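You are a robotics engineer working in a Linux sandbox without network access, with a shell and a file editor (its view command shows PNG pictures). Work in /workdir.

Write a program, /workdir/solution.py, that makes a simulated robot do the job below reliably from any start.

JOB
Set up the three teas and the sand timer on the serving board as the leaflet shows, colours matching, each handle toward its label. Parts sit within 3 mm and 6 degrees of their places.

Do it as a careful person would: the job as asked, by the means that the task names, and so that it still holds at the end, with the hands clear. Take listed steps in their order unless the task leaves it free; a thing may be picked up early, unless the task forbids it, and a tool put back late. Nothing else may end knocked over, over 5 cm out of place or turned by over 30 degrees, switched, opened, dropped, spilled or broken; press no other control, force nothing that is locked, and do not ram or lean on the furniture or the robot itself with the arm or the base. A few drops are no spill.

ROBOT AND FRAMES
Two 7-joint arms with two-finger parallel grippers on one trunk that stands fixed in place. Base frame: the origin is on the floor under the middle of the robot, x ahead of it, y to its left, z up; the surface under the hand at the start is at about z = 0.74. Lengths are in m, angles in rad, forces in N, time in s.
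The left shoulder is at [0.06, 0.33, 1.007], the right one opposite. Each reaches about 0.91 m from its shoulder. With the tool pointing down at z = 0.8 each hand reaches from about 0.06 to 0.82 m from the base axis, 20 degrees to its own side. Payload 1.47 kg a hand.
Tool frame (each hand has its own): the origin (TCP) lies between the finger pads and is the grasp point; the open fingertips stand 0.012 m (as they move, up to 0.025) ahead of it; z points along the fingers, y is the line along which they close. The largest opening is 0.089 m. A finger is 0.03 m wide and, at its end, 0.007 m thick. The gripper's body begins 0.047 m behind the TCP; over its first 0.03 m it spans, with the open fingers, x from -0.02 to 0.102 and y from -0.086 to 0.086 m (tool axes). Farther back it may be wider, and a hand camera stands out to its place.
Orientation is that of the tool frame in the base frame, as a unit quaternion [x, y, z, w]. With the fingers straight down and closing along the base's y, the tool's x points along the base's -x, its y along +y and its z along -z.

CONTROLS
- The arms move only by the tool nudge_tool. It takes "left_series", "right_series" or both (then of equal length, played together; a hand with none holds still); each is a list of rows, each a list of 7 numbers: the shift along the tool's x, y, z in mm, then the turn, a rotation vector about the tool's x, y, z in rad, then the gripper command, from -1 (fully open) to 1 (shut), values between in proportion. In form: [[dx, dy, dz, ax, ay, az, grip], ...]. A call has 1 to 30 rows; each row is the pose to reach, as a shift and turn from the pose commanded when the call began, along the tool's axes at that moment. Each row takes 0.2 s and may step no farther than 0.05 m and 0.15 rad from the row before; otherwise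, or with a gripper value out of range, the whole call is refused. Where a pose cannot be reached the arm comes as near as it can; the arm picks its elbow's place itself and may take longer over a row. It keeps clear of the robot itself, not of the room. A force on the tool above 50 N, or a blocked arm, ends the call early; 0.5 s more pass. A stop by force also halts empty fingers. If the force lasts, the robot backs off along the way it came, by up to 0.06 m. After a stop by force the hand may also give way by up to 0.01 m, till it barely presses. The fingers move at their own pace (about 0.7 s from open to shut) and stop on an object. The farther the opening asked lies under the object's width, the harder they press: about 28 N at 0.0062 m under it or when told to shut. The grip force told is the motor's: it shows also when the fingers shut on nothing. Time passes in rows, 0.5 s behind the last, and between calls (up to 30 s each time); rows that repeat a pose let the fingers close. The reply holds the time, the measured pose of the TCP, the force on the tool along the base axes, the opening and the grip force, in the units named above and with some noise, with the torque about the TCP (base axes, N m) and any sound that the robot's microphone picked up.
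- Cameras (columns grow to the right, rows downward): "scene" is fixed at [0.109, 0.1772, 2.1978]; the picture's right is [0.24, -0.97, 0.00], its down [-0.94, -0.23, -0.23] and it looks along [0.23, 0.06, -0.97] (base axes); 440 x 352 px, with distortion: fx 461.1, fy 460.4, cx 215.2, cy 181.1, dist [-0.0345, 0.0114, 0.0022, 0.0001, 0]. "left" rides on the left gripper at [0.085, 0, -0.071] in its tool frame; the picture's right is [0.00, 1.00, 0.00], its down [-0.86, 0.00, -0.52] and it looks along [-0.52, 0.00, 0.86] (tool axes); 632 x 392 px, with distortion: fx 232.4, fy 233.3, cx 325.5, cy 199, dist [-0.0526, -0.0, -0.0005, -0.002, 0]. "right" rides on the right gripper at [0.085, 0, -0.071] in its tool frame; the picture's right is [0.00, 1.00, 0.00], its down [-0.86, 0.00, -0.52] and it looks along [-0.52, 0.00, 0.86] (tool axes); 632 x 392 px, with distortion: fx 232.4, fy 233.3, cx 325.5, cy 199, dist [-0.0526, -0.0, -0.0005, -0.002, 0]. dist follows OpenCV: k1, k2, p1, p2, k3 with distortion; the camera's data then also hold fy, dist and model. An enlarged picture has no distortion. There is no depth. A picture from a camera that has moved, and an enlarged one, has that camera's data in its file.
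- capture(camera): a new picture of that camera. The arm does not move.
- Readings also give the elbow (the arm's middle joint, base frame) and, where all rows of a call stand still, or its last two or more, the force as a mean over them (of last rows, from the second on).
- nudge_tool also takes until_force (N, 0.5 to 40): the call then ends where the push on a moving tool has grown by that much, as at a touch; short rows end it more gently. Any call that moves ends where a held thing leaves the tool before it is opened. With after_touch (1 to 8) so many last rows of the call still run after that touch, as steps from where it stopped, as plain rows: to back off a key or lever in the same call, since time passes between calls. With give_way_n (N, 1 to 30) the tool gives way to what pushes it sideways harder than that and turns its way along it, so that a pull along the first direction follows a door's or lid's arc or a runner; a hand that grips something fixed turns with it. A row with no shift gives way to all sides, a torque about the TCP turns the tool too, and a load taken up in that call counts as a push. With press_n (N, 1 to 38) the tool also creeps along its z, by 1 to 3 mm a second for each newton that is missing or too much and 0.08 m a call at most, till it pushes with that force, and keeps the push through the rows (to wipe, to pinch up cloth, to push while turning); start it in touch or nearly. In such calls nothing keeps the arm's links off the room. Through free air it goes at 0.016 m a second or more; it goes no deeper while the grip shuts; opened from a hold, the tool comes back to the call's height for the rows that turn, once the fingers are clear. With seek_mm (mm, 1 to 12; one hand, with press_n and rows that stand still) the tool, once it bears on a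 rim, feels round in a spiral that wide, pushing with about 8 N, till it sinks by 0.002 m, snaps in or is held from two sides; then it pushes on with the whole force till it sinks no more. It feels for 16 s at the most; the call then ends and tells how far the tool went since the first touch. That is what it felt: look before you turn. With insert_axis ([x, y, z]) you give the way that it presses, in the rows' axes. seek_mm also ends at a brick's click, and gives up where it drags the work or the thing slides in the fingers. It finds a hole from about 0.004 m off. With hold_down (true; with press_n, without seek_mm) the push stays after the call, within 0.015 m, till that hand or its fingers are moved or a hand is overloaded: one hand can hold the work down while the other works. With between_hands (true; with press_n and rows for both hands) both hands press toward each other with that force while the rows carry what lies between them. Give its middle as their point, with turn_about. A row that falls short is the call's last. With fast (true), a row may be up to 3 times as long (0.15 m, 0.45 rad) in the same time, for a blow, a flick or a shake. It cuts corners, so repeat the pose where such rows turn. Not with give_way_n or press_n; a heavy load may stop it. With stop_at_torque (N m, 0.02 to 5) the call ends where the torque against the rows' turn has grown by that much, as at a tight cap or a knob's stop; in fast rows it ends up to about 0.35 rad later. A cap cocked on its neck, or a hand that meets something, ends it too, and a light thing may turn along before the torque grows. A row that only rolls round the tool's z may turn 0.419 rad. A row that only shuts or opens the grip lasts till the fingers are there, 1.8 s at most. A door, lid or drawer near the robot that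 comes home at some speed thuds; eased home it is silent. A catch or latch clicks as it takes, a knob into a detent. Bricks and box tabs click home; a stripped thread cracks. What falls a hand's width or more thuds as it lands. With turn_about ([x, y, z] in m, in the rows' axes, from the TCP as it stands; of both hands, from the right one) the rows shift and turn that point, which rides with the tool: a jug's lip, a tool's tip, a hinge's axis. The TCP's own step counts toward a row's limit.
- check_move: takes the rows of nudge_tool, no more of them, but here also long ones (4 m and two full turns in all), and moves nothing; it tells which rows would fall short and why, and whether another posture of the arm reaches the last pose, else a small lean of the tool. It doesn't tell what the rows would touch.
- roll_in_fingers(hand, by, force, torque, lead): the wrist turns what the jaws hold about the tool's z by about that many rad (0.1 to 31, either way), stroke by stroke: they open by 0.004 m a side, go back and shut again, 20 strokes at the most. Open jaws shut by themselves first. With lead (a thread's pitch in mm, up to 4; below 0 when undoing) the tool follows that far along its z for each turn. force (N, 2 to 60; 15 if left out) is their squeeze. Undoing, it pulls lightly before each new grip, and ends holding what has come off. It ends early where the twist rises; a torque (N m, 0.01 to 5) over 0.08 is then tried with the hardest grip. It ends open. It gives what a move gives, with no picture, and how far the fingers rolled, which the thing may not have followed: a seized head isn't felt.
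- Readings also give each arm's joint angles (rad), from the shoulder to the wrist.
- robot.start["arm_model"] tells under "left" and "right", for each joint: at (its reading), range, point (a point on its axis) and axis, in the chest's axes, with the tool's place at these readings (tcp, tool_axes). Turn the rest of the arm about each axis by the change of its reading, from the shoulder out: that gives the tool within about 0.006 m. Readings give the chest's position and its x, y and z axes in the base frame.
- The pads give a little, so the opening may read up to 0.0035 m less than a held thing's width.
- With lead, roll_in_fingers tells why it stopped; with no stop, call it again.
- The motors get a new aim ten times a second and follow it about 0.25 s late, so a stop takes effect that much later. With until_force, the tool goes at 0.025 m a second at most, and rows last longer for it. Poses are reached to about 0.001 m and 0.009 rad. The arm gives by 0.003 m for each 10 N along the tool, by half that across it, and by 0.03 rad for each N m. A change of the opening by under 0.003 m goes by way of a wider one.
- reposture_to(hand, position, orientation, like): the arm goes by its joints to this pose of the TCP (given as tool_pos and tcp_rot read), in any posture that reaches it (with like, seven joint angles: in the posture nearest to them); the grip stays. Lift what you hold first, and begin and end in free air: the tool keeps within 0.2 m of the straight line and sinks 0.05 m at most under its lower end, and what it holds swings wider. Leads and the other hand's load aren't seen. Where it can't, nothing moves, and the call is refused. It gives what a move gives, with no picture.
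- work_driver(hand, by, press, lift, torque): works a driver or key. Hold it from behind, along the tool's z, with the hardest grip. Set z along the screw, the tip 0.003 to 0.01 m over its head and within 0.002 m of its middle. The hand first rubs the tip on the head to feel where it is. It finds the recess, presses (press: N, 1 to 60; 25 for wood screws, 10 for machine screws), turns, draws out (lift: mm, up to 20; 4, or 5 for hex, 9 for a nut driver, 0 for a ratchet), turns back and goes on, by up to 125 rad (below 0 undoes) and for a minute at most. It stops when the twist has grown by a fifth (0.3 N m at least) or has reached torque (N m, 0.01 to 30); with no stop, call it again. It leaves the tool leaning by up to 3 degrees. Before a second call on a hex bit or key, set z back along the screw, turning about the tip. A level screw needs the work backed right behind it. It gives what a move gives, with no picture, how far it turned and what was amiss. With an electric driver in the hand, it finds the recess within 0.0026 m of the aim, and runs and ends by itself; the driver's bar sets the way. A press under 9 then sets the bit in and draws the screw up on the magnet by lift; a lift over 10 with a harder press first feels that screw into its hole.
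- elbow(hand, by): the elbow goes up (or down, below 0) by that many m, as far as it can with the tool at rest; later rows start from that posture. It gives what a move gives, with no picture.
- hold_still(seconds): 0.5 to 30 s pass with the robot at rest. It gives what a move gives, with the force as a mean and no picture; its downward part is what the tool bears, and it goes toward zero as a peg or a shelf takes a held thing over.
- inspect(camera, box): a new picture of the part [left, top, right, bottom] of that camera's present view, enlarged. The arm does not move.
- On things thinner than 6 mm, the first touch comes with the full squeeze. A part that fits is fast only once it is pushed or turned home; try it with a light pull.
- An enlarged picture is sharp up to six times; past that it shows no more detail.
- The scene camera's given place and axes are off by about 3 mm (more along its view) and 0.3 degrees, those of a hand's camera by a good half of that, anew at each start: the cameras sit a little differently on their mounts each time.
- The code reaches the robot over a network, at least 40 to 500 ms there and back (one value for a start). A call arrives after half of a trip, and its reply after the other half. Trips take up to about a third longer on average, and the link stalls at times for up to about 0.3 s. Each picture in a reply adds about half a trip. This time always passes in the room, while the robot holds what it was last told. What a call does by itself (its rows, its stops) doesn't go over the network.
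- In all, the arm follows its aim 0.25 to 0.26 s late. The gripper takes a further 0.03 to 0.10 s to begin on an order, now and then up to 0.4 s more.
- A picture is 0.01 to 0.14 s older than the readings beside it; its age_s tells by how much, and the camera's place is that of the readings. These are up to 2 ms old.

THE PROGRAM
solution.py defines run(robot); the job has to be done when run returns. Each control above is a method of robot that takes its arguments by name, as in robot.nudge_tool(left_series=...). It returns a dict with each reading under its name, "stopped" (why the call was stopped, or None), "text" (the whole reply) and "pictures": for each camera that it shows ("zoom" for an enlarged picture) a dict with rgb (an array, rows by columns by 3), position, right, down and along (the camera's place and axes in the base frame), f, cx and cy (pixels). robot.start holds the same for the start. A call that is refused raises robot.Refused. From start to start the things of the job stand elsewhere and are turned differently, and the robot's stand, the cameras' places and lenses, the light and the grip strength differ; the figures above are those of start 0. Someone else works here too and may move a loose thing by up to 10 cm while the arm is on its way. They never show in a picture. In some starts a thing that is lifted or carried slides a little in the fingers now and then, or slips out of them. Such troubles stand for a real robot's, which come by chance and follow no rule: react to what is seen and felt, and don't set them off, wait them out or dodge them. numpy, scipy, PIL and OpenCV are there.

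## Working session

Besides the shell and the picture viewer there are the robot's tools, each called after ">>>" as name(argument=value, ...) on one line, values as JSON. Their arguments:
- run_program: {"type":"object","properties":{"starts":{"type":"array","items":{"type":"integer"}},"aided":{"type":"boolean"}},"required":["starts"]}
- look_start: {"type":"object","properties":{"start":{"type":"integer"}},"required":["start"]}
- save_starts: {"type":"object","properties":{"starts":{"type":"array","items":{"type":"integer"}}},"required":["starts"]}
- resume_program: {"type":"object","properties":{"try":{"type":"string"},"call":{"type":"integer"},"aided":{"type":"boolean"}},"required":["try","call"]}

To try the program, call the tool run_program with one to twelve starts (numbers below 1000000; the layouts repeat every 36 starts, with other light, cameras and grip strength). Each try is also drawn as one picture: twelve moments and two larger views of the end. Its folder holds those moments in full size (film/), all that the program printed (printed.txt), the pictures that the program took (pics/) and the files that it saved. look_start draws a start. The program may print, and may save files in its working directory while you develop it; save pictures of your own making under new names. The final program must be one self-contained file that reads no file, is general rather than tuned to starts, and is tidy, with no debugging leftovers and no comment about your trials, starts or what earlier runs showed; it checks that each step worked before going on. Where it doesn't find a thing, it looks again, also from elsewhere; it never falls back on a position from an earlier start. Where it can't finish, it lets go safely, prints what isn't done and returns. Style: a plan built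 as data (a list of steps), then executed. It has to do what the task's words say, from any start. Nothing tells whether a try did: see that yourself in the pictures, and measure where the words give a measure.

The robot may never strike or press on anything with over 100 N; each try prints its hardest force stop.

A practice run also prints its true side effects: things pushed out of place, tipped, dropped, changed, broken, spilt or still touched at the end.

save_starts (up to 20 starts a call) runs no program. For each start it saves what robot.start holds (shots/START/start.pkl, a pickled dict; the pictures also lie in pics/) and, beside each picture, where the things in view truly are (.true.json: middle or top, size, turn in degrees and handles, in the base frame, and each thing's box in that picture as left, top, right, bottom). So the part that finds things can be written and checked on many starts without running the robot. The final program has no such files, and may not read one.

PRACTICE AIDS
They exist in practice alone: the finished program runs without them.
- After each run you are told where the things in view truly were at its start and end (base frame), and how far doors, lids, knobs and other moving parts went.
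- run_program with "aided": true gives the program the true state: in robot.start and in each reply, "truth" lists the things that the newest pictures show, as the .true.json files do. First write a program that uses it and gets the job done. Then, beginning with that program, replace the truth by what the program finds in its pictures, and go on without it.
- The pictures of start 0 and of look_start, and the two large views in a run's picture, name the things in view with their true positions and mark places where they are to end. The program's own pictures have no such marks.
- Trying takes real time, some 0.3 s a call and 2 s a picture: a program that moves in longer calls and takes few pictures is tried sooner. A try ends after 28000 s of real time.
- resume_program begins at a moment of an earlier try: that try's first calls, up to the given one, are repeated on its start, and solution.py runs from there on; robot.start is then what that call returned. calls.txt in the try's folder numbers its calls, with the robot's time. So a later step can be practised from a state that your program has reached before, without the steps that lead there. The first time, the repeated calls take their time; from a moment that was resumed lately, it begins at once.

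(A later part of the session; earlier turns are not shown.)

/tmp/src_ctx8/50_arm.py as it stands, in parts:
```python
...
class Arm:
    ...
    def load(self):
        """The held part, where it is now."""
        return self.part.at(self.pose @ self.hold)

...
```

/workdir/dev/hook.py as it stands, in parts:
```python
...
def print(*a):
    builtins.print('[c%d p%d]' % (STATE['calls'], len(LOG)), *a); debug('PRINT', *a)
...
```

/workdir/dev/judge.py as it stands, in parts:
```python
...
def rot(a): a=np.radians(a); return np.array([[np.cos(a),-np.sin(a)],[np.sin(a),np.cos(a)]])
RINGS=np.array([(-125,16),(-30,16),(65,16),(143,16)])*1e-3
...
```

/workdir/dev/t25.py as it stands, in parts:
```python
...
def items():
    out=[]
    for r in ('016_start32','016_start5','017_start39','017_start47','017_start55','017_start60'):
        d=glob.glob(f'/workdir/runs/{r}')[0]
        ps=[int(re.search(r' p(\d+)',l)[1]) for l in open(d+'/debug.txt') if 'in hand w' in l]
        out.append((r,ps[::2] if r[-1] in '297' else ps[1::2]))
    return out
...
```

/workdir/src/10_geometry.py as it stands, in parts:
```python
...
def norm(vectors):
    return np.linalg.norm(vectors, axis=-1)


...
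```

```bash
cd /workdir; cat src/40_planning.py src/50_arm.py | grep -v '#DBG'
```

```text
# ---------------------------------------------------------------- planning grasps and routes

SHOULDERS = {"left": np.array([0.06, 0.33, 1.007]), "right": np.array([0.06, -0.33, 1.007])}
UPPER_ARM, FOREARM, FOREARM_SKEW = 0.2977, 0.3512, 12.75 * DEG
WRIST_BACK, WRIST_ASIDE, WRIST_NEAREST, WRIST_REACH = 0.247, 0.076, 0.21, 0.634
PARKING, HANDS_APART, TRUNK_APART = {"left": (0.36, 0.58), "right": (0.36, -0.58)}, 0.26, 0.25
MOST_TWIST, MOST_TILT, LEAST_BEND = 150 * DEG, 62 * DEG, 22 * DEG
CRUISE_Z = TABLE_Z + 0.115
ROUTE_MARGIN, TABLE_MARGIN = 16 * MM, 5 * MM
LAST_RESORT = 10.0
CLOSENESS_COSTS = {2 * MM: np.inf, 4 * MM: LAST_RESORT, 8 * MM: 1.0, ROUTE_MARGIN: 0.3}
TILTS = (*range(0, 61, 5), -5, -10, -15, -20)
RELAY_COST = 1.5
HEADINGS = AZIMUTHS[4::9]


@dataclass(frozen=True)
class Grip:
    """Where a part is held: its width there, the band of heights that the pads may cover, and the hand's tilts."""
    width: float
    low: float
    high: float
    tilt_cost: float
    tilts: tuple = TILTS

    @property
    def approach(self):
        return self.width + 16 * MM

    @property
    def release(self):
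        return self.width + 10 * MM


def either_way(*tilts):
    return (*tilts, *np.negative(tilts))


GRIPS = {"holder": Grip(58 * MM, 30 * MM, 62 * MM, 2.0), "glass": Grip(57.5 * MM, 68 * MM, 98 * MM, 2.0),
         "strainer": Grip(52 * MM, 50 * MM, 59 * MM, 4.0), "lid": Grip(14 * MM, 14 * MM, 27 * MM, 4.0),
         "timer": Grip(32 * MM, 54 * MM, 76 * MM, 3.0)}
SLANTS = either_way(*range(35, 70, 5), *range(70, 111, 10))
LYING_GRIPS = {
    "glass": [replace(GRIPS["glass"], tilts=SLANTS), Grip(54 * MM, 26 * MM, 74 * MM, 2.0, either_way(80, 90, 100)),
              Grip(52 * MM, -4 * MM, 44 * MM, 2.5, either_way(80, 90, 100))],
    "strainer": [replace(GRIPS["strainer"], tilts=SLANTS), Grip(46 * MM, 0, 48 * MM, 4.5, either_way(80, 90, 100))],
    "timer": [replace(GRIPS["timer"], tilts=SLANTS),
              Grip(32 * MM, -21 * MM, 27 * MM, 3.5, either_way(*range(80, 141, 10)))],
    "lid": [Grip(54 * MM, -15 * MM, 33 * MM, 1.0, either_way(*range(80, 161, 5)))]}


def attitude(azimuth, tilt):
    """The tool pointing down with its camera toward the azimuth, the fingers leaning that way by the tilt."""
    return frame(turn=EZ * azimuth) @ frame(turn=EX * np.pi) @ frame(turn=EY * tilt)


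def azimuth_of(hand):
    return np.arctan2(hand[..., 0, 1], -hand[..., 1, 1])


def tilt_of(hand):
    return np.arctan2(hand[..., 2, 0], -hand[..., 2, 2])


def closes_level(hands):
    return np.abs(hands[..., 2, 1]) < 6 * DEG


@functools.cache
def grasp_in_part(grip, tilt):
    """The tool's pose in a part's frame that puts the part's axis through the middle of the pads' cover."""
    turned, tip = attitude(0, tilt), fingertip(grip.width)
    pad = apply(turned, grid((-15 * MM, 0, tip - 36 * MM), (15 * MM, 0, tip), 0.5 * MM))
    rise = max(grip.low - pad[:, 2].min(), (grip.low + grip.high) / 2 - pad[:, 2].mean())
    return shifted(turned, (-pad[pad[:, 2] + rise < grip.high, 0].mean(), 0, rise))


@functools.cache
def hand_skin(*openings):
    """Points all over the hand, at these openings, and over the wrist behind it."""
    boxes = np.unique(np.vstack([hand_boxes(opening) for opening in openings]), axis=0)
    faces = [points[np.isclose(points[:, None], box).any(axis=(1, 2))]
             for box in boxes for points in [grid(*box, 9 * MM if box[0, 2] > -0.06 else 14 * MM)]]
    return np.vstack(faces + [circle(0.052, -back, 16)[:, :3] for back in np.arange(0.16, 0.31, 0.025)])


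def flange_of(hands):
    return hands[..., :3, 3] - WRIST_BACK * hands[..., :3, 2]


def wrist_of(hands, side):
    flange = flange_of(hands)
    inward = np.cross(np.cross(hands[..., :3, 2], SHOULDERS[side] - flange), hands[..., :3, 2])
    return flange + WRIST_ASIDE * unit(inward)


def stretch_of(hands, side):
    return norm(wrist_of(hands, side) - SHOULDERS[side])


def bend_of(hands, side):
    """The angle by which the tool points below the forearm, with the elbow up; near zero the wrist would flip."""
    span = wrist_of(hands, side) - SHOULDERS[side]
    stretch = norm(span)
    at_wrist = np.arccos(np.clip((FOREARM ** 2 + stretch ** 2 - UPPER_ARM ** 2) / (2 * FOREARM * stretch), -1, 1))
    pitch = (np.arcsin(span[..., 2] / stretch) - at_wrist - FOREARM_SKEW)[..., None]
    outward, tool = unit(span * (1, 1, 0)), hands[..., :3, 2]
    along = ((outward * np.cos(pitch) + EZ * np.sin(pitch)) * tool).sum(axis=-1)
    above = ((EZ * np.cos(pitch) - outward * np.sin(pitch)) * tool).sum(axis=-1)
    return np.where(above < 0.05, np.arccos(along), 0)


def strain_of(hands, side):
    """What tool poses cost for lying near, or a little beyond, the limits that the arm is kept within."""
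    stretch, (twist, tilt) = stretch_of(hands, side), np.abs(polar(hands, side)[3:])
    flange = flange_of(hands)
    apart = norm(flange[..., :2] - np.multiply(PARKING[side], (1, -1)))
    excess = np.max([(stretch - WRIST_REACH) / (12 * MM), (WRIST_NEAREST - stretch) / (15 * MM),
                     (HANDS_APART - apart) / (20 * MM), (TRUNK_APART - flange[..., 0]) / (30 * MM),
                     (twist - MOST_TWIST) / (12 * DEG), (tilt - MOST_TILT) / (12 * DEG),
                     (LEAST_BEND - bend_of(hands, side)) / (7 * DEG)], axis=0)
    ease = 0.03 * twist ** 2 + 15 * (stretch - 0.61).clip(0)
    return np.where(excess < 1, ease + LAST_RESORT * (excess > 0.1), np.inf)


def polar(hands, side):
    """The tool's distance and bearing from the shoulder, its height, its twist from that bearing and its tilt."""
    x, y, _ = np.moveaxis(hands[..., :3, 3] - SHOULDERS[side], -1, 0)
    bearing = np.arctan2(y, x)
    return np.array([np.hypot(x, y), bearing, hands[..., 2, 3], wrap(azimuth_of(hands) - bearing), tilt_of(hands)])


def from_polar(side, distance, bearing, height, twist, tilt):
    """The tool's pose for such figures, drawn in toward the shoulder where it would be out of reach."""
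    outward = np.array([np.cos(bearing), np.sin(bearing), 0])
    hand = shifted(attitude(bearing + twist, tilt), SHOULDERS[side] * (1, 1, 0) + distance * outward + height * EZ)
    for _ in range(3):
        hand = shifted(hand, -outward * max(stretch_of(hand, side) - WRIST_REACH, 0))
    return hand


def body_points(hands, side, skin):
    """The skin carried by each tool pose, and the underside of the forearm."""
    wrists = wrist_of(hands, side)
    back = unit(SHOULDERS[side] - wrists)
    axes = np.stack([back, unit(np.cross(EZ, back)), np.broadcast_to(EZ, back.shape)], axis=1)
    along, across = grid((-0.05, -0.05), (0.3, 0.05), 0.02).T
    forearm = np.c_[along, across, -np.sqrt(0.055 ** 2 - across ** 2)] @ axes + wrists[:, None]
    carried = skin @ hands[:, :3, :3].swapaxes(1, 2) + hands[:, None, :3, 3]
    return np.concatenate([carried, forearm], axis=1, dtype=np.float32)


class Terrain:
    """The height of the things over each cell of the table."""
    CELL = 2 * MM
    CORNER, SHAPE = (0.1, -0.75), (530, 880)

    def __init__(self, things):
        self.heights, self.widened = np.zeros(self.SHAPE, np.float32), {}
        for thing in things:
            points = thing.points()
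            np.maximum.at(self.heights, self.cells(points), points[:, 2].astype(np.float32))

    def cells(self, points):
        return tuple(((points[..., i] - self.CORNER[i]) / self.CELL).astype(int).clip(0, self.SHAPE[i] - 1)
                     for i in (0, 1))

    def intrusion(self, points, margin):
        """How far each set of points has to rise to keep that margin from all things, and clear of the table."""
        if margin not in self.widened:
            disc = cv2.getStructuringElement(cv2.MORPH_ELLIPSE, (2 * round(margin / self.CELL) + 1,) * 2)
            self.widened[margin] = np.maximum(cv2.dilate(self.heights, disc) + margin, TABLE_Z + TABLE_MARGIN)
        return (self.widened[margin][self.cells(points)] - points[..., 2]).max(axis=-1)

    def room(self, points):
        """The distance from points on the table to the nearest thing."""
        free = (self.heights == 0).astype(np.uint8)
        return cv2.distanceTransform(free, cv2.DIST_L2, 5)[self.cells(points)] * self.CELL


def hover_rise(hands, side, skin, terrain):
    """How far tool poses have to rise before they may move sideways."""
    points = body_points(hands, side, skin)
    return np.maximum(terrain.intrusion(points, ROUTE_MARGIN), CRUISE_Z - points[..., 2].min(axis=1)).clip(0)


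def stance_costs(hands, side, part, grip, things):
    """What it costs to hold a part, where it stands or is to stand, from each of the tool poses."""
    terrain = Terrain([thing for thing in things if not shares_axis(thing, part)])
    costs = np.where(closes_level(hands), strain_of(hands, side), np.inf)
    usable = np.flatnonzero(np.isfinite(costs))
    if len(usable):
        points = body_points(hands[usable], side, hand_skin(grip.width, grip.approach))
        intrusions = {margin: terrain.intrusion(points, margin) for margin in CLOSENESS_COSTS}
        lowest = part.points(40)
        rise = max(Terrain(things).intrusion(lowest, ROUTE_MARGIN) + 10 * MM, CRUISE_Z - lowest[:, 2].min())
        raised = hands[usable].copy()
        raised[:, 2, 3] += np.maximum(intrusions[ROUTE_MARGIN], rise)
        costs[usable] = np.maximum(costs[usable], strain_of(raised, side))
        for margin, cost in CLOSENESS_COSTS.items():
            costs[usable[intrusions[margin] > 0]] += cost
    return costs


def shares_axis(thing, part):
    return thing.kind in GRIPS and norm((thing.foot - part.foot)[:2]) < 15 * MM


def grasp_table(side, part, grip, things):
    """The grasps of a part by tilt and azimuth, as tool poses in its frame, and their costs.

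    On a lying part the pads are set higher, as far as needed to keep them off what it lies on or against.
    """
    turns, tilts = np.array([upright((0, 0, 0), azimuth) for azimuth in AZIMUTHS]), np.multiply(grip.tilts, DEG)
    hands = (part.pose @ np.array([turns @ grasp_in_part(grip, tilt) for tilt in tilts])).reshape(-1, 4, 4)
    lifts, level = np.zeros(len(hands)), closes_level(hands)
    if part.lies:
        points = body_points(hands[level], side, hand_skin(grip.width))
        lifts[level] = (Terrain(things).intrusion(points, 4 * MM) + MM).clip(0, 17 * MM)
    hands[:, 2, 3] += lifts
    costs = (stance_costs(hands, side, part, grip, things) + (lifts / MM - 13).clip(0)).reshape(len(tilts), -1)
    if part.kind == "holder":
        beside_handle = np.abs(np.cos(AZIMUTHS))
        costs += np.where(beside_handle < 0.65, 0.6 * beside_handle ** 2, np.inf)
    return (inverse(part.pose) @ hands).reshape(*costs.shape, 4, 4), costs + grip.tilt_cost / 2 * tilts[:, None] ** 2


@dataclass
class Transfer:
    """One arm takes a part with a grasp (a tool pose in the part's frame) and sets it down at a goal."""
    cost: float
    side: str = None
    part: Thing = None
    grip: Grip = None
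    grasp: np.ndarray = None
    goal: Thing = None


def cheapest(transfers):
    return min(transfers, key=lambda transfer: transfer.cost)


def plan_transfer(part, goal, things):
    """The cheapest way for either arm to bring a part to the goal; a holder keeps to the goal's yaw."""
    others, transfers = [thing for thing in things if thing is not part], []
    for side, grip in itertools.product(SHOULDERS, LYING_GRIPS[part.kind] if part.lies else [GRIPS[part.kind]]):
        grasps, costs = grasp_table(side, part, grip, others)
        if np.isfinite(costs).any():
            setting = grasp_table(side, goal, grip, others)[1]
            costs += setting if part.kind == "holder" else setting.min(axis=1, keepdims=True)
        best = np.unravel_index(np.argmin(costs), costs.shape)
        transfers.append(Transfer(costs[best], side, part, grip, grasps[best], goal))
    return cheapest(transfers)


def free_spots(things, table, near, count=4):
    """Roomy places, close to all the given points and well inside the convex outline of what is known to be table."""
    spots = np.array([(*spot, TABLE_Z) for spot in grid(*TABLE_AREA, 0.015)
                      if cv2.pointPolygonTest(table, tuple(spot), True) > 0.06])
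    room = Terrain(things).room(spots)
    far = np.max([norm((spots - point)[:, :2]) for point in near], axis=0)
    worth = np.where(room > 0.045, np.minimum(room, 0.085) - (far - 0.62).clip(0) - 0.02 * far, -np.inf)
    chosen = []
    while len(chosen) < count and np.isfinite(worth.max()):
        chosen.append(spots[np.argmax(worth)])
        worth[norm(spots - chosen[-1]) < 0.05] = -np.inf
    return chosen


def stops(part, spots, things):
    """The part put down at the spots, clear of the things: first so that it stands, then, if it lies, on its side.

    A part that rests upside down is let go a little over the table; a lid is turned only so far that it tips upright.
    """
    spots = np.reshape(spots, (-1, 3)) + EZ * 14 * MM * (lean_of(part.pose) > 120 * DEG)
    poses = [upright(spot, yaw) for spot in spots for yaw in np.arange(8 if part.kind == "holder" else 1) * 45 * DEG]
    if part.lies:
        leans = (50 * DEG, None) if part.kind == "lid" else (None,)
        poses += [lying(part.kind, spot, heading, lean) for lean in leans for spot in spots for heading in HEADINGS]
    terrain = Terrain(things)
    return [stop for stop in map(part.at, poses) if terrain.intrusion(stop.points(7) + EZ * 6 * MM, 10 * MM) <= 0]


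def plan_relay(part, goal, things, table):
    """The cheapest way to bring a part to a free spot from which it can go on to the goal.

    A lying part that can't be stood up from where it lies is laid down at a spot where it can.
    """
    others, best = [thing for thing in things if thing is not part], Transfer(np.inf)
    ends = [min(SHOULDERS.values(), key=lambda shoulder: norm(shoulder - end.foot)) for end in (part, goal)]
    for stop in stops(part, free_spots(others, table, ends + [SHOULDERS["left"]]), others):
        extra = RELAY_COST * (4 if stop.lies else 1)
        if extra < best.cost and (first := plan_transfer(part, stop, things)).cost + extra < best.cost:
            rest = stop.at(resting(stop, TABLE_Z))
            onward = stops(rest, (*rest.middle[:2], TABLE_Z), []) if rest.lies else [goal]
            first.cost += extra + min(plan_transfer(rest, end, others).cost for end in onward if not end.lies)
            best = cheapest([best, first])
    return best


def plan_route(side, start, goal, skin, terrain):
    """Tool poses that lead from one hovering pose to another, rising over what lies between; None if none do."""
    ends = np.array([polar(start, side), polar(goal, side)])
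    shares = np.linspace(0, 1, 41)
    for lift in np.arange(0, 0.3, 0.015):
        raised = ends + (0, 0, lift, 0, 0)
        corners = np.vstack([ends[0], raised, ends[1]])
        figures = np.transpose([np.interp(shares, (0, 0.1, 0.9, 1), column) for column in corners.T])
        route = np.array([from_polar(side, *row) for row in figures])
        across = route[4:-4]
        if bend_of(across, side).min() > 0.6 * LEAST_BEND and \
                terrain.intrusion(body_points(across, side, skin), ROUTE_MARGIN - 2 * MM).max() <= 0:
            return [*route[1:-1], goal]
    return None


# ---------------------------------------------------------------- the arms

TOUCH = 3


class Setback(Exception):
    """Something did not go as planned; the step may be tried again."""


def shake(pose, other):
    """The distance and the angle between two poses."""
    between = inverse(pose) @ other
    return norm(between[:3, 3]), norm(turn_of(between))


def blend(pose, other, share):
    between = inverse(pose) @ other
    return pose @ frame(share * between[:3, 3], share * turn_of(between))


def eased(path, pace):
    """Poses, one for each row, that run along the path at up to that pace, starting and ending gently."""
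    lengths = [max(distance / pace, angle / 0.13, 1e-6) for distance, angle in map(shake, path, path[1:])]
    marks = np.r_[0, np.cumsum(lengths)]
    time = np.linspace(0, 1, int(1.5 * marks[-1]) + 3)[1:]
    places = np.interp(marks[-1] * time ** 2 * (3 - 2 * time), marks, np.arange(len(path)))
    pieces = np.minimum(places.astype(int), len(path) - 2)
    return [blend(path[piece], path[piece + 1], place - piece) for piece, place in zip(pieces, places)]


class Arm:
    """One arm with its gripper and camera. aim is the pose last commanded, pose the one measured."""

    def __init__(self, robot, side):
        self.robot, self.side = robot, side
        self.read(robot.start)
        self.aim, self.closure, self.camera = self.pose, -1.0, Camera()
        self.lens = View(robot.start["pictures"][side], Camera(), self.opening)
        self.part = self.grip = self.hold = self.dropped = None

    def read(self, reply):
        turn = Rotation.from_quat(reply[f"{self.side}_tcp_rot"]).as_rotvec()
        self.pose, self.opening = frame(reply[f"{self.side}_tool_pos"], turn), reply[f"{self.side}_width"]
        self.joints = reply[f"{self.side}_joint angles"]

    @property
    def load(self):
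        """The held part, where it is now."""
        return self.part.at(self.pose @ self.hold)

    @property
    def skin(self):
        """Points all over the hand and what it holds, in the tool frame."""
        hand = hand_skin(round(self.opening, 2))
        return np.vstack([hand, apply(self.hold, self.part.shape.skin[::30])]) if self.part else hand

    def command(self, control, **arguments):
        """Calls one of the robot's controls; reads from the reply where the arm is and whether it kept its load."""
        try:
            reply = getattr(self.robot, control)(**arguments)
        except self.robot.Refused as refusal:
            raise Setback(f"the {self.side} arm refuses: {refusal}") from refusal
        self.read(reply)
        if self.part and self.opening < self.grip.width - 8 * MM:
            self.aim, self.dropped, self.part = self.pose, self.load, None
            raise Setback(f"the {self.dropped} slipped out of the fingers")
        return reply

    def series(self, poses):
        steps = [inverse(self.aim) @ pose for pose in poses]
        return {f"{self.side}_series": [[*map(float, np.r_[step[:3, 3] / MM, turn_of(step)]), self.closure]
                                        for step in steps]}

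    def can_follow(self, path):
        reply = self.robot.check_move(**self.series(path))
        return f"{self.side} hand would fall short" not in reply

    def follow(self, path, pace=0.04, **stop):
        """Moves through the poses; tells whether it got to the end without being stopped."""
        poses = eased([self.aim, *path], pace)
        for chunk in np.array_split(poses, -(-len(poses) // 30)):
            reply = self.command("nudge_tool", **self.series(chunk), **stop)
            distance, angle = shake(self.pose, chunk[-1])
            if reply["stopped"] or distance > 8 * MM or angle > 3 * DEG:
                self.aim = self.pose
                return False
            self.aim = blend(chunk[-1], self.pose, 0.2)
        return True

    def move(self, *path, pace=0.04, **stop):
        if not self.follow(path, pace, **stop):
            raise Setback(f"the {self.side} arm was stopped on its way")

    def set_opening(self, opening):
        self.closure = float(np.clip(1 - 2 * opening / MAX_OPENING, -1, 1))
        self.command("nudge_tool", **self.series([self.aim] * 3))

    def reposture(self, goal):
        """Goes to a pose in the plain posture: the elbow up, in the upright plane through the wrist."""
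        _, bearing, _, twist, _ = polar(goal, self.side)
        sign = np.sign(SHOULDERS[self.side][1])
        _, lean, swing, elbow, _, wrist, _ = self.joints
        like = [-sign * bearing, lean * np.cos(swing), 0, elbow, 0, abs(wrist), sign * twist]
        self.command("reposture_to", hand=self.side, position=goal[:3, 3].tolist(), like=[*map(float, like)],
                     orientation=Rotation.from_rotvec(turn_of(goal)).as_quat().tolist())
        self.aim = blend(goal, self.pose, 0.5)

    def cruise(self, route):
        """Follows a route through free air, in legs between which the elbow's drift is taken back."""
        change = np.abs(polar(route[-1], self.side) - polar(self.aim, self.side))
        for leg in np.array_split(route, int((change / (0.25, 0.8, 1, 0.8, 0.6)).max()) + 1):
            if not self.can_follow(leg[::-3][::-1]):
                raise Setback(f"the {self.side} arm can't follow its route")
            self.move(*leg)
            if abs(self.joints[2]) > 18 * DEG:
                self.reposture(self.aim)

    def look(self, points=None):
        """A picture: the whole view, or the part of it that holds the points, enlarged."""
        if points is None:
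            picture = self.robot.capture(camera=self.side)["pictures"][self.side]
        else:
            pixels = self.lens.project(apply(self.lens.hand @ inverse(self.pose), points)).clip(0, self.lens.size)
            low, high = pixels.min(axis=0), pixels.max(axis=0)
            size = np.clip(((high - low + 16) / self.lens.size).max(), 1 / 5, 1) * self.lens.size
            corner = np.clip((low + high - size) / 2, 0, self.lens.size - size)
            box = np.r_[corner, corner + size].astype(int).tolist()
            picture = self.robot.inspect(camera=self.side, box=box)["pictures"]["zoom"]
        view = View(picture, self.camera, self.opening)
        self.camera.compare(view.given, self.pose)
        self.pose = view.hand
        return view
```

```bash
cd /workdir; cat src/60_job.py | grep -v '#DBG' | head -290
```

```text
# ---------------------------------------------------------------- the job

@dataclass(frozen=True)
class Fit:
    """How a kind of part sits on the kind below it: the heights, over that one's foot, of its own foot
    when it is home and when it is about to enter, and how far off the middle it may be aimed."""
    below: str
    home: float
    mouth: float
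    play: float = 0.0


FITS = {"holder": Fit("board", BOARD_FLOOR, 19 * MM), "timer": Fit("board", BOARD_FLOOR, 20.5 * MM),
        "glass": Fit("holder", 16 * MM, 64 * MM, 1.1 * MM), "strainer": Fit("glass", 53 * MM, 98 * MM, 1.1 * MM),
        "lid": Fit("strainer", 52 * MM, 59 * MM, 0.5 * MM)}
RINGS = np.vstack([TEA_RINGS, TIMER_RING])
PARTS = [("holder", None)] * 3 + [("glass", None)] * 3 + [("timer", None)] + \
    list(itertools.product(("strainer", "lid"), COLOURS))
LOOKOUT_Z = 1.24
LOOKOUTS = {"left": [(0.46, 0.3), (0.76, 0.3), (0.73, 0.58), (0.46, 0.6)],
            "right": [(0.46, -0.3), (0.76, -0.3), (0.72, -0.02), (0.46, 0.0)]}
OTHER_ANGLES = [(0.0, 0.0), (0.07, 0.12), (-0.07, -0.1)]
NUDGES = np.array([(0, 0), (0, 0), (0.9, 0), (-0.9, 0), (0, 0.9), (0, -0.9), (1.8, 0), (-1.8, 0)]) * MM
MOST_OFFSET, MOST_GAP, MOST_TURN = 2.4 * MM, 2.5 * MM, 3 * DEG
ATTEMPTS = 8


@dataclass(frozen=True)
class Step:
    """One part goes to its seat on one ring of the board."""
    kind: str
    ring: int
    colour: str | None = None

    def __str__(self):
        return f"{self.colour or ''} {self.kind} on ring {self.ring + 1}".strip()


def lookout(side, x, y):
    """The tool's pose from which its camera looks down on the table from high over that point, or near it."""
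    hand = attitude(0, 15 * DEG)
    return from_polar(side, *polar(shifted(hand, np.array([x, y, LOOKOUT_Z]) - apply(hand, CAMERA_AT)), side))


def around(point, radius, high=0.0):
    return np.vstack([circle(radius, z, 12)[:, :3] for z in (0, high)]) + point


class Table:
    """What is known of the things on the table, and the arms that look at them and move them."""

    def __init__(self, robot):
        self.arms = {side: Arm(robot, side) for side in SHOULDERS}
        self.things, self.seated = [], {}
        self.board = self.outline = self.labels = self.working = self.first_shift = self.first_views = None

    def others(self, *things):
        return [thing for thing in self.things if thing not in things]

    def parts(self):
        return [thing for thing in self.things if thing.kind in GRIPS]

    def loose(self):
        return [part for part in self.parts() if part not in self.seated.values()]

    def missing(self):
        """The kind and colour of each part that is neither known to be on the table nor in a hand."""
        known = self.things + [arm.part for arm in self.arms.values() if arm.part]
        return list((Counter(PARTS) - Counter((thing.kind, thing.colour) for thing in known)).elements())

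    def lacks(self, step):
        return (step.kind, step.colour) in self.missing()

    def support(self, step):
        below = FITS[step.kind].below
        return self.board if below == "board" else self.seated[below, step.ring]

    def place(self, step):
        """The step's part as it should sit when the job is done."""
        height, below = 0.0, step.kind
        while below != "board":
            height, below = height + FITS[below].home, FITS[below].below
        return Thing(step.kind, self.board.pose @ frame((*RINGS[step.ring], height)), step.colour)

    def goal(self, step):
        """The step's part as near to its place as the part below it allows."""
        place, support, fitting = self.place(step), self.support(step), FITS[step.kind]
        astray = (apply(support.pose, EZ * fitting.mouth) - place.foot) * (1, 1, 0) * (support is not self.board)
        return place.at(shifted(place.pose, unit(astray) * max(norm(astray) - fitting.play, 0)))

    # Moving about

    def use(self, side):
        """The arm on that side, with the other one out of its way."""
        if self.working not in (None, side):
            self.park()
        self.working = side
        return self.arms[side]

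    def park(self):
        self.travel(self.arms[self.working], lookout(self.working, *PARKING[self.working]))

    def hover(self, arm, hand):
        """The pose straight above a tool pose from which the arm may move sideways."""
        return shifted(hand, EZ * hover_rise(hand[None], arm.side, arm.skin, Terrain(self.things))[0])

    def near_hover(self, arm, hand):
        """A hovering pose within reach, above a tool pose or drawn in from it."""
        for _ in range(3):
            hand = from_polar(arm.side, *polar(self.hover(arm, hand), arm.side))
        return hand

    def rise(self, arm):
        arm.move(self.hover(arm, arm.aim), pace=0.02)

    def travel(self, arm, goal):
        """Moves over the things to a hovering pose."""
        route = plan_route(arm.side, arm.aim, goal, arm.skin, Terrain(self.things))
        if not route:
            raise Setback(f"the {arm.side} arm finds no way")
        arm.cruise(route)

    def straighten(self, arm):
        """Takes an arm high up and then, in its plain posture, to its parking place."""
        distance, bearing, height, twist, tilt = polar(arm.aim, arm.side)
        arm.follow([from_polar(arm.side, distance, bearing, z, twist, tilt) for z in np.linspace(height, 1.15, 6)])
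        arm.reposture(lookout(arm.side, *PARKING[arm.side]))

    # Looking

    def survey(self, shift):
        """Looks over the whole table, finds the things and corrects the cameras' mounts on them."""
        for arm in self.arms.values():
            self.straighten(arm)
        self.first_shift, self.first_views = shift, self.overview(shift)
        views, chart = self.first_views, Chart(self.first_views, TABLE_AREA)
        furniture = [find_board(chart), find_leaflet(chart)]
        if not all(furniture):
            raise Setback("the board and the leaflet are not both to be seen")
        self.board, self.things = furniture[0], furniture + find_parts(chart, PARTS, furniture)
        self.seek_everywhere(OTHER_ANGLES[1:])
        landmarks = [thing for thing in self.things if thing.kind in ("strainer", "lid", "glass")]
        close = self.circle_round("right", landmarks) + self.circle_round("left", landmarks)
        calibrate([arm.camera for arm in self.arms.values()], views + close, landmarks, self.things)
        for thing in self.others(*landmarks):
            thing.pose = fit(best_views(views, thing), thing, on_plane(5 * MM), self.others(thing))[0].pose
        self.labels = label_colours(best_views(views, self.board), self.board)
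        points = np.vstack([thing.points(50) for thing in self.things])
        self.outline = cv2.convexHull(points[:, :2].astype(np.float32))
        for view in views:
            view.wipe(self.parts())

    def overview(self, shift):
        """Pictures of the whole table, from the lookouts of both arms shifted by that much."""
        views = []
        for side, lookouts in LOOKOUTS.items():
            arm = self.use(side)
            for x, y in np.add(lookouts, shift):
                self.travel(arm, lookout(side, x, y))
                views.append(arm.look(around((x + 0.14, y, TABLE_Z), 0.31)))
        return views

    def circle_round(self, side, parts):
        """Close pictures from all sides of a part in easy reach, at best of a strainer, whose rim is sharpest."""
        def drawback(part):
            return 5 * (polar(part.pose, side)[0] - 0.52) ** 2 + (0 if part.kind == "strainer" else 0.1)

        arm, views = self.use(side), []
        for part in sorted(parts, key=drawback)[:3]:
            bearing, sightings = polar(part.pose, side)[1], 0
            for twist, aside in ((-120, 0), (0, 0.11), (0, -0.11), (120, 0)):
                hand = self.near_hover(arm, shifted(attitude(bearing + twist * DEG, 0), part.top) @ frame(EY * aside))
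                if strain_of(hand, side) < LAST_RESORT:
                    self.travel(arm, hand)
                    views.append(arm.look(around(part.foot, part.shape.radius + 0.01, part.shape.height)))
                    sightings += sighting(views[-1], part, self.things) is not None
            if sightings >= 3:
                break
        return views

    def screens(self, arm, thing):
        """The things that may hide a thing from an arm's camera."""
        return self.others(thing) + ([arm.load] if arm.part else [])

    def share_seen(self, arm, view, thing):
        return Outline(view, thing, self.screens(arm, thing)).share

    def move_board(self, pose):
        """Notes a new pose for the board, and for what sits on it."""
        change = pose @ inverse(self.board.pose)
        for thing in [self.board, *self.seated.values()]:
            thing.pose = change @ thing.pose

    def remeasure(self, arm, view, thing):
        """Updates a thing's pose from a picture; tells whether it still shows about there."""
        fitted, score = refit(view, thing, self.screens(arm, thing))
        if score < LEAST_MATCH:
            return False
        if thing is self.board:
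            self.move_board(fitted.pose)
        else:
            thing.pose = fitted.pose
        return True

    def review(self, arm, point):
        """Checks that the loose parts round a point still stand where they stood, and seeks those that don't."""
        view = arm.look()
        moved = [part for part in self.loose() if norm((part.foot - point)[:2]) < 0.22
                 and self.share_seen(arm, view, part) > 0.7 and not self.remeasure(arm, view, part)]
        if moved:
            self.things = self.others(*moved)
            self.seek(arm, moved[0].foot)
            raise Setback(f"the {moved[0]} is not where it was")

    def look_down(self, arm, point, radius):
        """A chart of the table round a point, from two pictures taken high above it."""
        views = []
        for aside in (-0.06, 0.06):
            self.travel(arm, lookout(arm.side, max(point[0] - 0.08, 0.4), point[1] + aside))
            views.append(arm.look(around((*point[:2], TABLE_Z), radius)))
        return Chart(views, point[:2] + [[-radius], [radius]])

    def seek(self, arm, point):
        """Looks for the missing parts round a point."""
        self.things += find_parts(self.look_down(arm, point, 0.22), self.missing(), self.things)

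    def seek_everywhere(self, shifts):
        """Looks over the whole table, from other angles each time, as long as parts are missing."""
        for shift in shifts:
            if self.missing():
                self.things += find_parts(Chart(self.overview(shift), TABLE_AREA), self.missing(), self.things)

    def seek_fallen(self, step):
        """Looks over the whole table for the step's part, which may have fallen over, or onto the board."""
        views = self.overview(self.first_shift)
        self.things += find_parts(Chart(views, TABLE_AREA), self.missing(), self.things)
        if self.lacks(step):
            part = self.support(step) is not self.board and find_on_seat(views, self.place(step), self.things)
            for view, earlier in zip(views, self.first_views):
                view.wipe(self.parts(), earlier)
            if part := part or find_fallen(Chart(views, TABLE_AREA), step.kind, step.colour, self.things):
                self.things.append(part)

    def review_board(self, arm):
        """Finds the board anew, and forgets the seated parts that no longer show on it."""
        chart = self.look_down(arm, self.board.foot, 0.32)
        board = find_board(chart)
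        if board:
            self.move_board(board.pose)
        for key, part in reversed(list(self.seated.items())):
            covered = any(shares_axis(other, part) and other.foot[2] > part.foot[2] for other in self.things)
            if not covered and fit(chart.views, part, on_plane(4 * MM), self.others(part))[1] < LEAST_MATCH:
                self.things.remove(self.seated.pop(key))

    # Taking and setting down

    def take(self, transfer):
        """Picks a part up and lifts it clear."""
        arm, part, grip = self.use(transfer.side), transfer.part, transfer.grip
        arm.set_opening(grip.approach)
        self.travel(arm, self.hover(arm, part.pose @ transfer.grasp))
        self.review(arm, part.foot)
        over = grip.high - grip.low + 12 * MM
        arm.move(shifted(part.pose @ transfer.grasp, EZ * over), pace=0.01, until_force=2 * TOUCH)
        view = arm.look(part.points(20))
        if not self.remeasure(arm, view, part):
            self.things.remove(part)
            self.rise(arm)
            self.seek(arm, part.foot)
            raise Setback(f"the {part} is not under the hand")
        if part.kind == "timer" and (swapped := right_way_round([view], part)) is not part:
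            part.pose = swapped.pose
            raise Setback(f"the {part} has its sand at the other end")
        hand = part.pose @ transfer.grasp
        part.pose = with_handle([view], part).pose
        arm.move(shifted(hand, EZ * (over - 6 * MM)), hand, pace=5 * MM, until_force=2 * TOUCH)
        arm.set_opening(0)
        if abs(arm.opening - grip.width) > 4 * MM:
            raise Setback(f"the fingers missed the {part}")
        arm.part, arm.grip, arm.hold = part, grip, inverse(arm.pose) @ part.pose
        arm.hold[1, 3] = 0
        self.things.remove(part)
        self.rise(arm)
        self.check_load(arm)
        return arm

    def check_load(self, arm, also=np.zeros((0, 3)), behind=None):
        """Measures how the part hangs in the fingers, from a picture that also shows some other points."""
```

```bash
cd /workdir; cat src/60_job.py | grep -v '#DBG' | tail -n +291
```

```text
        view = arm.look(np.vstack([also, arm.load.points(20)]))
        load, score = fit_load(view, arm.load, behind)
        if score > 0.3:
            arm.hold = inverse(arm.pose) @ with_handle([view], load).pose
        return view

    def stance(self, arm, *goals):
        """The goal at which the held part is best set down, and its turn about its axis; a holder isn't turned."""
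        turns = np.array([upright((0, 0, 0), yaw) for yaw in ([0] if arm.part.kind == "holder" else AZIMUTHS)])
        costs = np.array([stance_costs(goal.pose @ turns @ inverse(arm.hold), arm.side, goal, arm.grip, self.things)
                          + RELAY_COST * goal.lies for goal in goals])
        if not np.isfinite(costs).any():
            raise Setback(f"the {arm.side} arm can't reach the place of the {arm.part}")
        goal, turn = np.unravel_index(np.argmin(costs), costs.shape)
        return goals[goal], turns[turn]

    def lower(self, arm, pose, entry):
        """Lowers the held part from that height onto a pose, by touch; tells how far above it the part stopped.

        A part that comes down off the middle is eased up and set down again.
        """
        hand = pose @ inverse(arm.hold)
        free = arm.follow([shifted(hand, EZ * entry)], pace=5 * MM, until_force=TOUCH)
        for most_offset in np.array([0.8, 0.8, 0.9, 1.1, 1.3, 1.5]) * MM:
            if free and arm.follow([shifted(hand, EZ * 3 * MM)], pace=(1.5 * MM + entry / 20), until_force=TOUCH):
                arm.follow([shifted(hand, -EZ * 4 * MM)], pace=1.5 * MM, until_force=TOUCH)
            gap = arm.load.foot - pose[:3, 3]
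            if gap[2] > MOST_GAP or norm(gap[:2]) < most_offset:
                break
        return gap[2]

    def let_go(self, arm, height):
        """Opens the fingers round the part, which rests at that height, and rises off it."""
        part, grip = arm.part, arm.grip
        part.pose, part.askew = resting(arm.load, height), False
        arm.set_opening(grip.release)
        arm.part = None
        self.things.append(part)
        arm.move(shifted(arm.aim, EZ * (grip.high - grip.low + 15 * MM)), pace=8 * MM)
        return part

    def put_aside(self, arm, *goals):
        """Sets the held part down on a free spot of the table, at one of the goals."""
        goal, turn = self.stance(arm, *goals)
        pose = goal.pose @ turn
        self.travel(arm, self.hover(arm, pose @ inverse(arm.hold)))
        self.review(arm, goal.foot)
        self.check_load(arm)
        if self.lower(arm, pose, 12 * MM) > 7 * MM:
            raise Setback(f"something is under the {goal}")
        self.let_go(arm, TABLE_Z)
        self.rise(arm)

    def find_seat(self, arm, step, turn):
        """Brings the held part over its seat, after a look at the seat from the side."""
        support = self.support(step)
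        hand = self.goal(step).pose @ turn @ inverse(arm.hold)
        aside = hand[:3, 1] * 0.07 * np.sign(hand[:3, 1] @ (arm.pose - hand)[:3, 3])
        for _ in range(2):
            self.travel(arm, self.near_hover(arm, shifted(hand, aside)))
            view = arm.look(around(self.goal(step).foot, 0.11))
            if self.remeasure(arm, view, self.board) and self.remeasure(arm, view, support):
                return self.travel(arm, self.hover(arm, self.goal(step).pose @ turn @ inverse(arm.hold)))
            aside = -aside
        self.review_board(arm)
        raise Setback(f"the {support} is not where it was")

    def seat(self, arm, step):
        """Sets the held part on its seat and looks whether it sits right."""
        support, entry = self.support(step), FITS[step.kind].mouth - FITS[step.kind].home
        _, turn = self.stance(arm, self.goal(step))
        self.find_seat(arm, step, turn)
        for nudge in NUDGES:
            goal = self.goal(step)
            arm.move(shifted(goal.pose @ turn @ inverse(arm.hold), EZ * (entry + 18 * MM)), pace=0.015,
                     until_force=2 * TOUCH)
            view = self.check_load(arm, around(goal.foot + EZ * entry, 0.04), support)
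            seen = self.share_seen(arm, view, support) > (0.1 if support is self.board else 0.3)
            if seen and not self.remeasure(arm, view, support):
                raise Setback(f"the {support} is not where it was")
            pose = shifted(self.goal(step).pose @ turn, attitude(azimuth_of(arm.pose), 0)[:3, :2] @ nudge)
            if self.lower(arm, pose, entry + 1.5 * MM) < MOST_GAP:
                break
        else:
            raise Setback(f"the {arm.part} does not go in")
        part = self.let_go(arm, pose[2, 3])
        if not self.sits_right(arm, step, part):
            raise Setback(f"the {part} does not sit right")
        self.seated[step.kind, step.ring] = part

    def sits_right(self, arm, step, part):
        """Whether the rising hand sees the part at the step's place, a holder with its handle toward the label."""
        place, region = self.place(step), around(part.foot, part.shape.radius + 0.03, part.shape.height)
        view, turn = arm.look(region), 0.0
        seen = self.remeasure(arm, view, part)
        self.rise(arm)
        if part.kind == "holder":
            part.pose = with_handle([view, arm.look(region)], part, least=0).pose
            turn = abs(wrap(yaw_of(part.pose) - yaw_of(place.pose)))
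        return seen and norm(part.foot - place.foot) < MOST_OFFSET and turn < MOST_TURN

    # Steps

    def choose(self, step):
        """The transfer that serves the step best; equal parts are shared out among the rings that still need one."""
        if self.lacks(step):
            self.seek_fallen(step)
        if self.lacks(step):
            self.seek_everywhere(OTHER_ANGLES[1:])
        if self.lacks(step):
            raise Setback(f"a {step.kind} is not to be seen")
        parts = [part for part in self.loose() if (part.kind, part.colour) == (step.kind, step.colour)]
        in_the_way = [part for part in parts if part.askew or shares_axis(part, self.place(step))]
        parts = in_the_way or [part for part in parts if not part.lies] or parts
        steps = [step] + [Step(step.kind, ring) for ring in range(3)
                          if ring != step.ring and (step.kind, ring) not in self.seated][:len(parts) - 1]
        transfers = [[plan_transfer(part, self.place(each), self.things) for part in parts] for each in steps]
        costs = np.minimum([[transfer.cost for transfer in row] for row in transfers], 2 * RELAY_COST)
        return transfers[0][linear_sum_assignment(costs)[1][0]]

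    def relay(self, transfer):
        """Puts the part on a free spot if it lies, or if it gets to its goal more easily from there.

        Returns the transfer that remains.
        """
        part, goal = transfer.part, transfer.goal
        if part.lies or transfer.cost > RELAY_COST + 0.3:
            first = plan_relay(part, goal, self.things, self.outline)
            if first.cost < transfer.cost + LAST_RESORT * part.lies:
                self.put_aside(self.take(first), first.goal)
                return plan_transfer(part, goal, self.things)
        return transfer

    def perform(self, step):
        """Brings the step's part to its seat."""
        transfer = self.relay(self.choose(step))
        if transfer.part.lies:
            transfer = self.relay(transfer)
        if not np.isfinite(transfer.cost):
            raise Setback(f"the {transfer.part} is out of reach")
        self.seat(self.take(transfer), step)

    def free_hand(self, arm, attempt):
        """Leaves the arm empty-handed and above everything, with what it held on a free spot."""
        arm.set_opening(0 if arm.part else arm.opening + 10 * MM)
        self.rise(arm)
        if arm.dropped:
            point, arm.dropped = arm.dropped.foot, None
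            self.seek(arm, point)
        elif arm.part:
            spots = free_spots(self.things, self.outline, [SHOULDERS[arm.side]])
            self.put_aside(arm, *stops(arm.part, spots[attempt:attempt + 1], self.things))

    def recover(self):
        """Frees the working arm and gives it its plain posture again; tells whether that went well."""
        arm = self.arms[self.working]
        for attempt in range(4):
            try:
                self.free_hand(arm, attempt)
                self.straighten(arm)
                return True
            except Setback as setback:
                print(setback)
        return False

    def withdraw(self):
        """Takes the working hand clear; what it still holds is first lowered straight down until it rests."""
        arm = self.arms[self.working]
        with contextlib.suppress(Setback):
            if arm.part:
                arm.follow([shifted(arm.aim, EZ * (TABLE_Z - 4 * MM - arm.load.foot[2]))], 4 * MM, until_force=TOUCH)
                self.let_go(arm, arm.load.foot[2])
            self.rise(arm)
            self.park()


def with_handle(views, part, least=0.3):
    """A holder turned a little, to where the pictures show its handle that clearly; any other part as it is."""
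    if part.kind == "holder":
        turned, score = fit_handle(views, part, span=20 * DEG)
        if score > least:
            return turned
    return part


def make_plan(table):
    """The leaflet's steps: holders, glasses, strainers, lids, then the timer."""
    teas = [Step(kind, ring, colour if kind in COLOURED_RIM else None)
            for kind in ("holder", "glass", "strainer", "lid") for ring, colour in enumerate(table.labels)]
    return teas + [Step("timer", 3)]


def execute(table, plan):
    """Works through the plan, trying a step again after a setback; returns the steps that are not done."""
    setbacks = Counter()
    while (left := [step for step in plan if (step.kind, step.ring) not in table.seated]) \
            and setbacks[left[0]] < ATTEMPTS:
        try:
            table.perform(left[0])
            if len(left) == 1:
                table.review_board(table.use("left"))
        except Setback as setback:
            print(f"{left[0]}: {setback}")
            setbacks[left[0]] += 1
            if not table.recover():
                break
    return left


def run(robot):
    table = Table(robot)
    for shift in OTHER_ANGLES:
        try:
            table.survey(shift)
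            break
        except Setback as setback:
            print(f"survey: {setback}")
    else:
        return print("not done: all steps")
    for step in execute(table, make_plan(table)):
        print(f"not done: {step}")
    table.withdraw()
```

```bash
cd /workdir; cat dev/judge.py; cat dev/judge2.py; ls runs | tr '\n' ' '
```

```text
import sys,glob,pickle,numpy as np
def rot(a): a=np.radians(a); return np.array([[np.cos(a),-np.sin(a)],[np.sin(a),np.cos(a)]])
RINGS=np.array([(-125,16),(-30,16),(65,16),(143,16)])*1e-3
def judge(T):
    b=[t for t in T if t['name']=='serving board'][0]; rings=b['centre'][:2]+RINGS@rot(b['yaw']).T
    worst=0; wa=0; n=0; bad=[]
    for t in T:
        nm=t['name']
        if nm in('serving board','tea leaflet'): continue
        c=np.array(t['centre'][:2]); z={'glass holder':.784,'tea glass':.817,'sand timer':.79}.get(nm,.886 if 'lid' in nm else .85)
        if nm=='glass holder': c=c+rot(t['yaw'])@[0,.0153]; wa=max(wa,abs((t['yaw']-b['yaw']+180)%360-180))
        want={'black':[0],'green':[1],'pink':[2],'sand':[3]}.get(nm.split()[0],[0,1,2])
        e=np.linalg.norm(rings[want]-c,axis=1).min()*1e3; n+=1; worst=max(worst,e)
        if e>2.3 or abs(t['centre'][2]-z)>.0015 or t.get('tilt',0)>2: bad.append('%s %.1f z%.3f'%(nm,e,t['centre'][2]))
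    return 'n=%d worst %.1f mm, %.0f deg %s'%(n,worst,wa,bad or '')
if __name__=='__main__':
  for d in sorted(sum([glob.glob(f'/workdir/runs/{a}*') for a in sys.argv[1:]],[])):
    L=pickle.load(open(d+'/log.pkl','rb'))['log']; T=L[-1]['truth']; T=T['things'] if isinstance(T,dict) else T
    try: print(d.split('/')[-1],judge(T))
    except Exception as e: print(d,'?',e)
import re,sys,numpy as np
from judge import rot,RINGS
for line in sys.stdin:
    if not line.strip(): continue
    tag,rest=line.split(':',1)
    T=[(n.strip(),np.array(eval(c)),float(y)) for n,c,y in re.findall(r'([a-z ]+) middle (\[.*?\]), turned (-?[\d.]+)',rest)]
    _,bc,by=[t for t in T if t[0]=='serving board'][0]; rings=bc[:2]+RINGS@rot(by).T; out=[]; wa=0
    for nm,c3,y in T:
        if nm in('serving board','tea leaflet'): continue
        c=c3[:2]; z={'glass holder':.784,'tea glass':.817,'sand timer':.79}.get(nm,.886 if 'lid' in nm else .85)
        if nm=='glass holder': c=c+rot(y)@[0,.0153]; wa=max(wa,abs((y-by+180)%360-180))
        want={'black':[0],'green':[1],'pink':[2],'sand':[3]}.get(nm.split()[0],[0,1,2])
        out.append((np.linalg.norm(rings[want]-c,axis=1).min()*1e3,nm,abs(c3[2]-z)*1e3))
    print(tag,len(out),'parts, worst %.1f mm (%s)'%max(out)[:2],'dz %.0f'%max(o[2] for o in out),'handles %.0f deg'%wa)
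003_start0 004_start0 005_start0 006_start0 007_start0 008_start12 008_start13 008_start21 008_start23 008_start25 008_start29 008_start32 008_start33 008_start34 008_start35 008_start6 008_start9 009_start0 010_start0 011_start0 012_start1 012_start13 012_start17 012_start33 012_start34 012_start4 012_start6 012_start9 013_start4 014_start4 015_start13 015_start33 015_start4 015_start9 016_start10 016_start12 016_start16 016_start20 016_start22 016_start32 016_start5 016_start8 017_start38 017_start39 017_start43 017_start47 017_start50 017_start51 017_start54 017_start55 017_start57 017_start59 017_start60 017_start61 018_start54 019_start1 019_start43 020_start43 020_start47 020_start54 021_start62 021_start63 021_start64 021_start65 021_start72 021_start73 021_start78 021_start89 022_start0 022_start6 023_start13 023_start6 023_start9 024_start36 024_start37 024_start42 024_start53 024_start66 024_start67 024_start70 024_start71 025_start40 025_start41 025_start44 025_start45 025_start46 025_start48 026_start100 026_start101 026_start102 026_start103 026_start104 026_start105 026_start106 026_start107 026_start108 026_start109 026_start110 026_start111 027_start103 027_start107 027_start109 028_start42 028_start53 028_start66 028_start71 029_start33 030_start42 030_start53 030_start58 030_start66 030_start69 030_start71 031_start112 031_start113 031_start114 031_start115 031_start116 031_start117 031_start118 031_start119 031_start120 031_start121 031_start122 031_start141 
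```

```bash
cd /workdir/dev; cat > /tmp/bias.py <<'E'
import sys,glob,pickle,numpy as np,os
sys.path.insert(0,'/workdir/dev')
from judge import rot,RINGS
from collections import defaultdict
R=defaultdict(list)
for d in sorted(glob.glob('/workdir/runs/0[12]*')+glob.glob('/workdir/runs/030*')):
    if int(d.split('/')[-1][:3])<16 or not os.path.exists(d+'/log.pkl'): continue
    try:
        L=pickle.load(open(d+'/log.pkl','rb'))['log']; T=L[-1]['truth']; T=T['things'] if isinstance(T,dict) else T
        b=[t for t in T if t['name']=='serving board'][0]
    except Exception as e: continue
    rings=np.array(b['centre'][:2])+RINGS@rot(b['yaw']).T
    for t in T:
        nm=t['name']
        if nm in('serving board','tea leaflet'): continue
        c=np.array(t['centre'][:2])
        if nm=='glass holder': c=c+rot(t['yaw'])@[0,.0153]
        e=(c-rings); i=np.argmin(np.linalg.norm(e,axis=1)); e=e[i]*1e3
        if np.linalg.norm(e)<5: R[nm.split()[-1]].append(np.r_[e, rot(b['yaw']).T@e])
for k,v in R.items():
    v=np.array(v); n=np.linalg.norm(v[:,:2],axis=1)
    print(k,len(v),'mean base',v[:,:2].mean(0).round(2),'local',v[:,2:].mean(0).round(2),'sd',v[:,:2].std(0).round(2),'max',n.max().round(1),'>2.3',(n>2.3).sum())
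E
python /tmp/bias.py
```

```text
holder 171 mean base [ 0.43 -0.15] local [0.17 0.41] sd [0.7  0.57] max 2.5 >2.3 1
glass 164 mean base [ 0.61 -0.1 ] local [0.13 0.56] sd [0.75 0.65] max 2.8 >2.3 3
strainer 157 mean base [0.71 0.  ] local [-0.02  0.7 ] sd [0.89 0.63] max 3.0 >2.3 6
lid 145 mean base [0.8 0.1] local [-0.11  0.75] sd [0.85 0.61] max 3.2 >2.3 6
timer 46 mean base [ 0.05 -0.48] local [ 0.6  -0.06] sd [1.   0.74] max 2.5 >2.3 2
```

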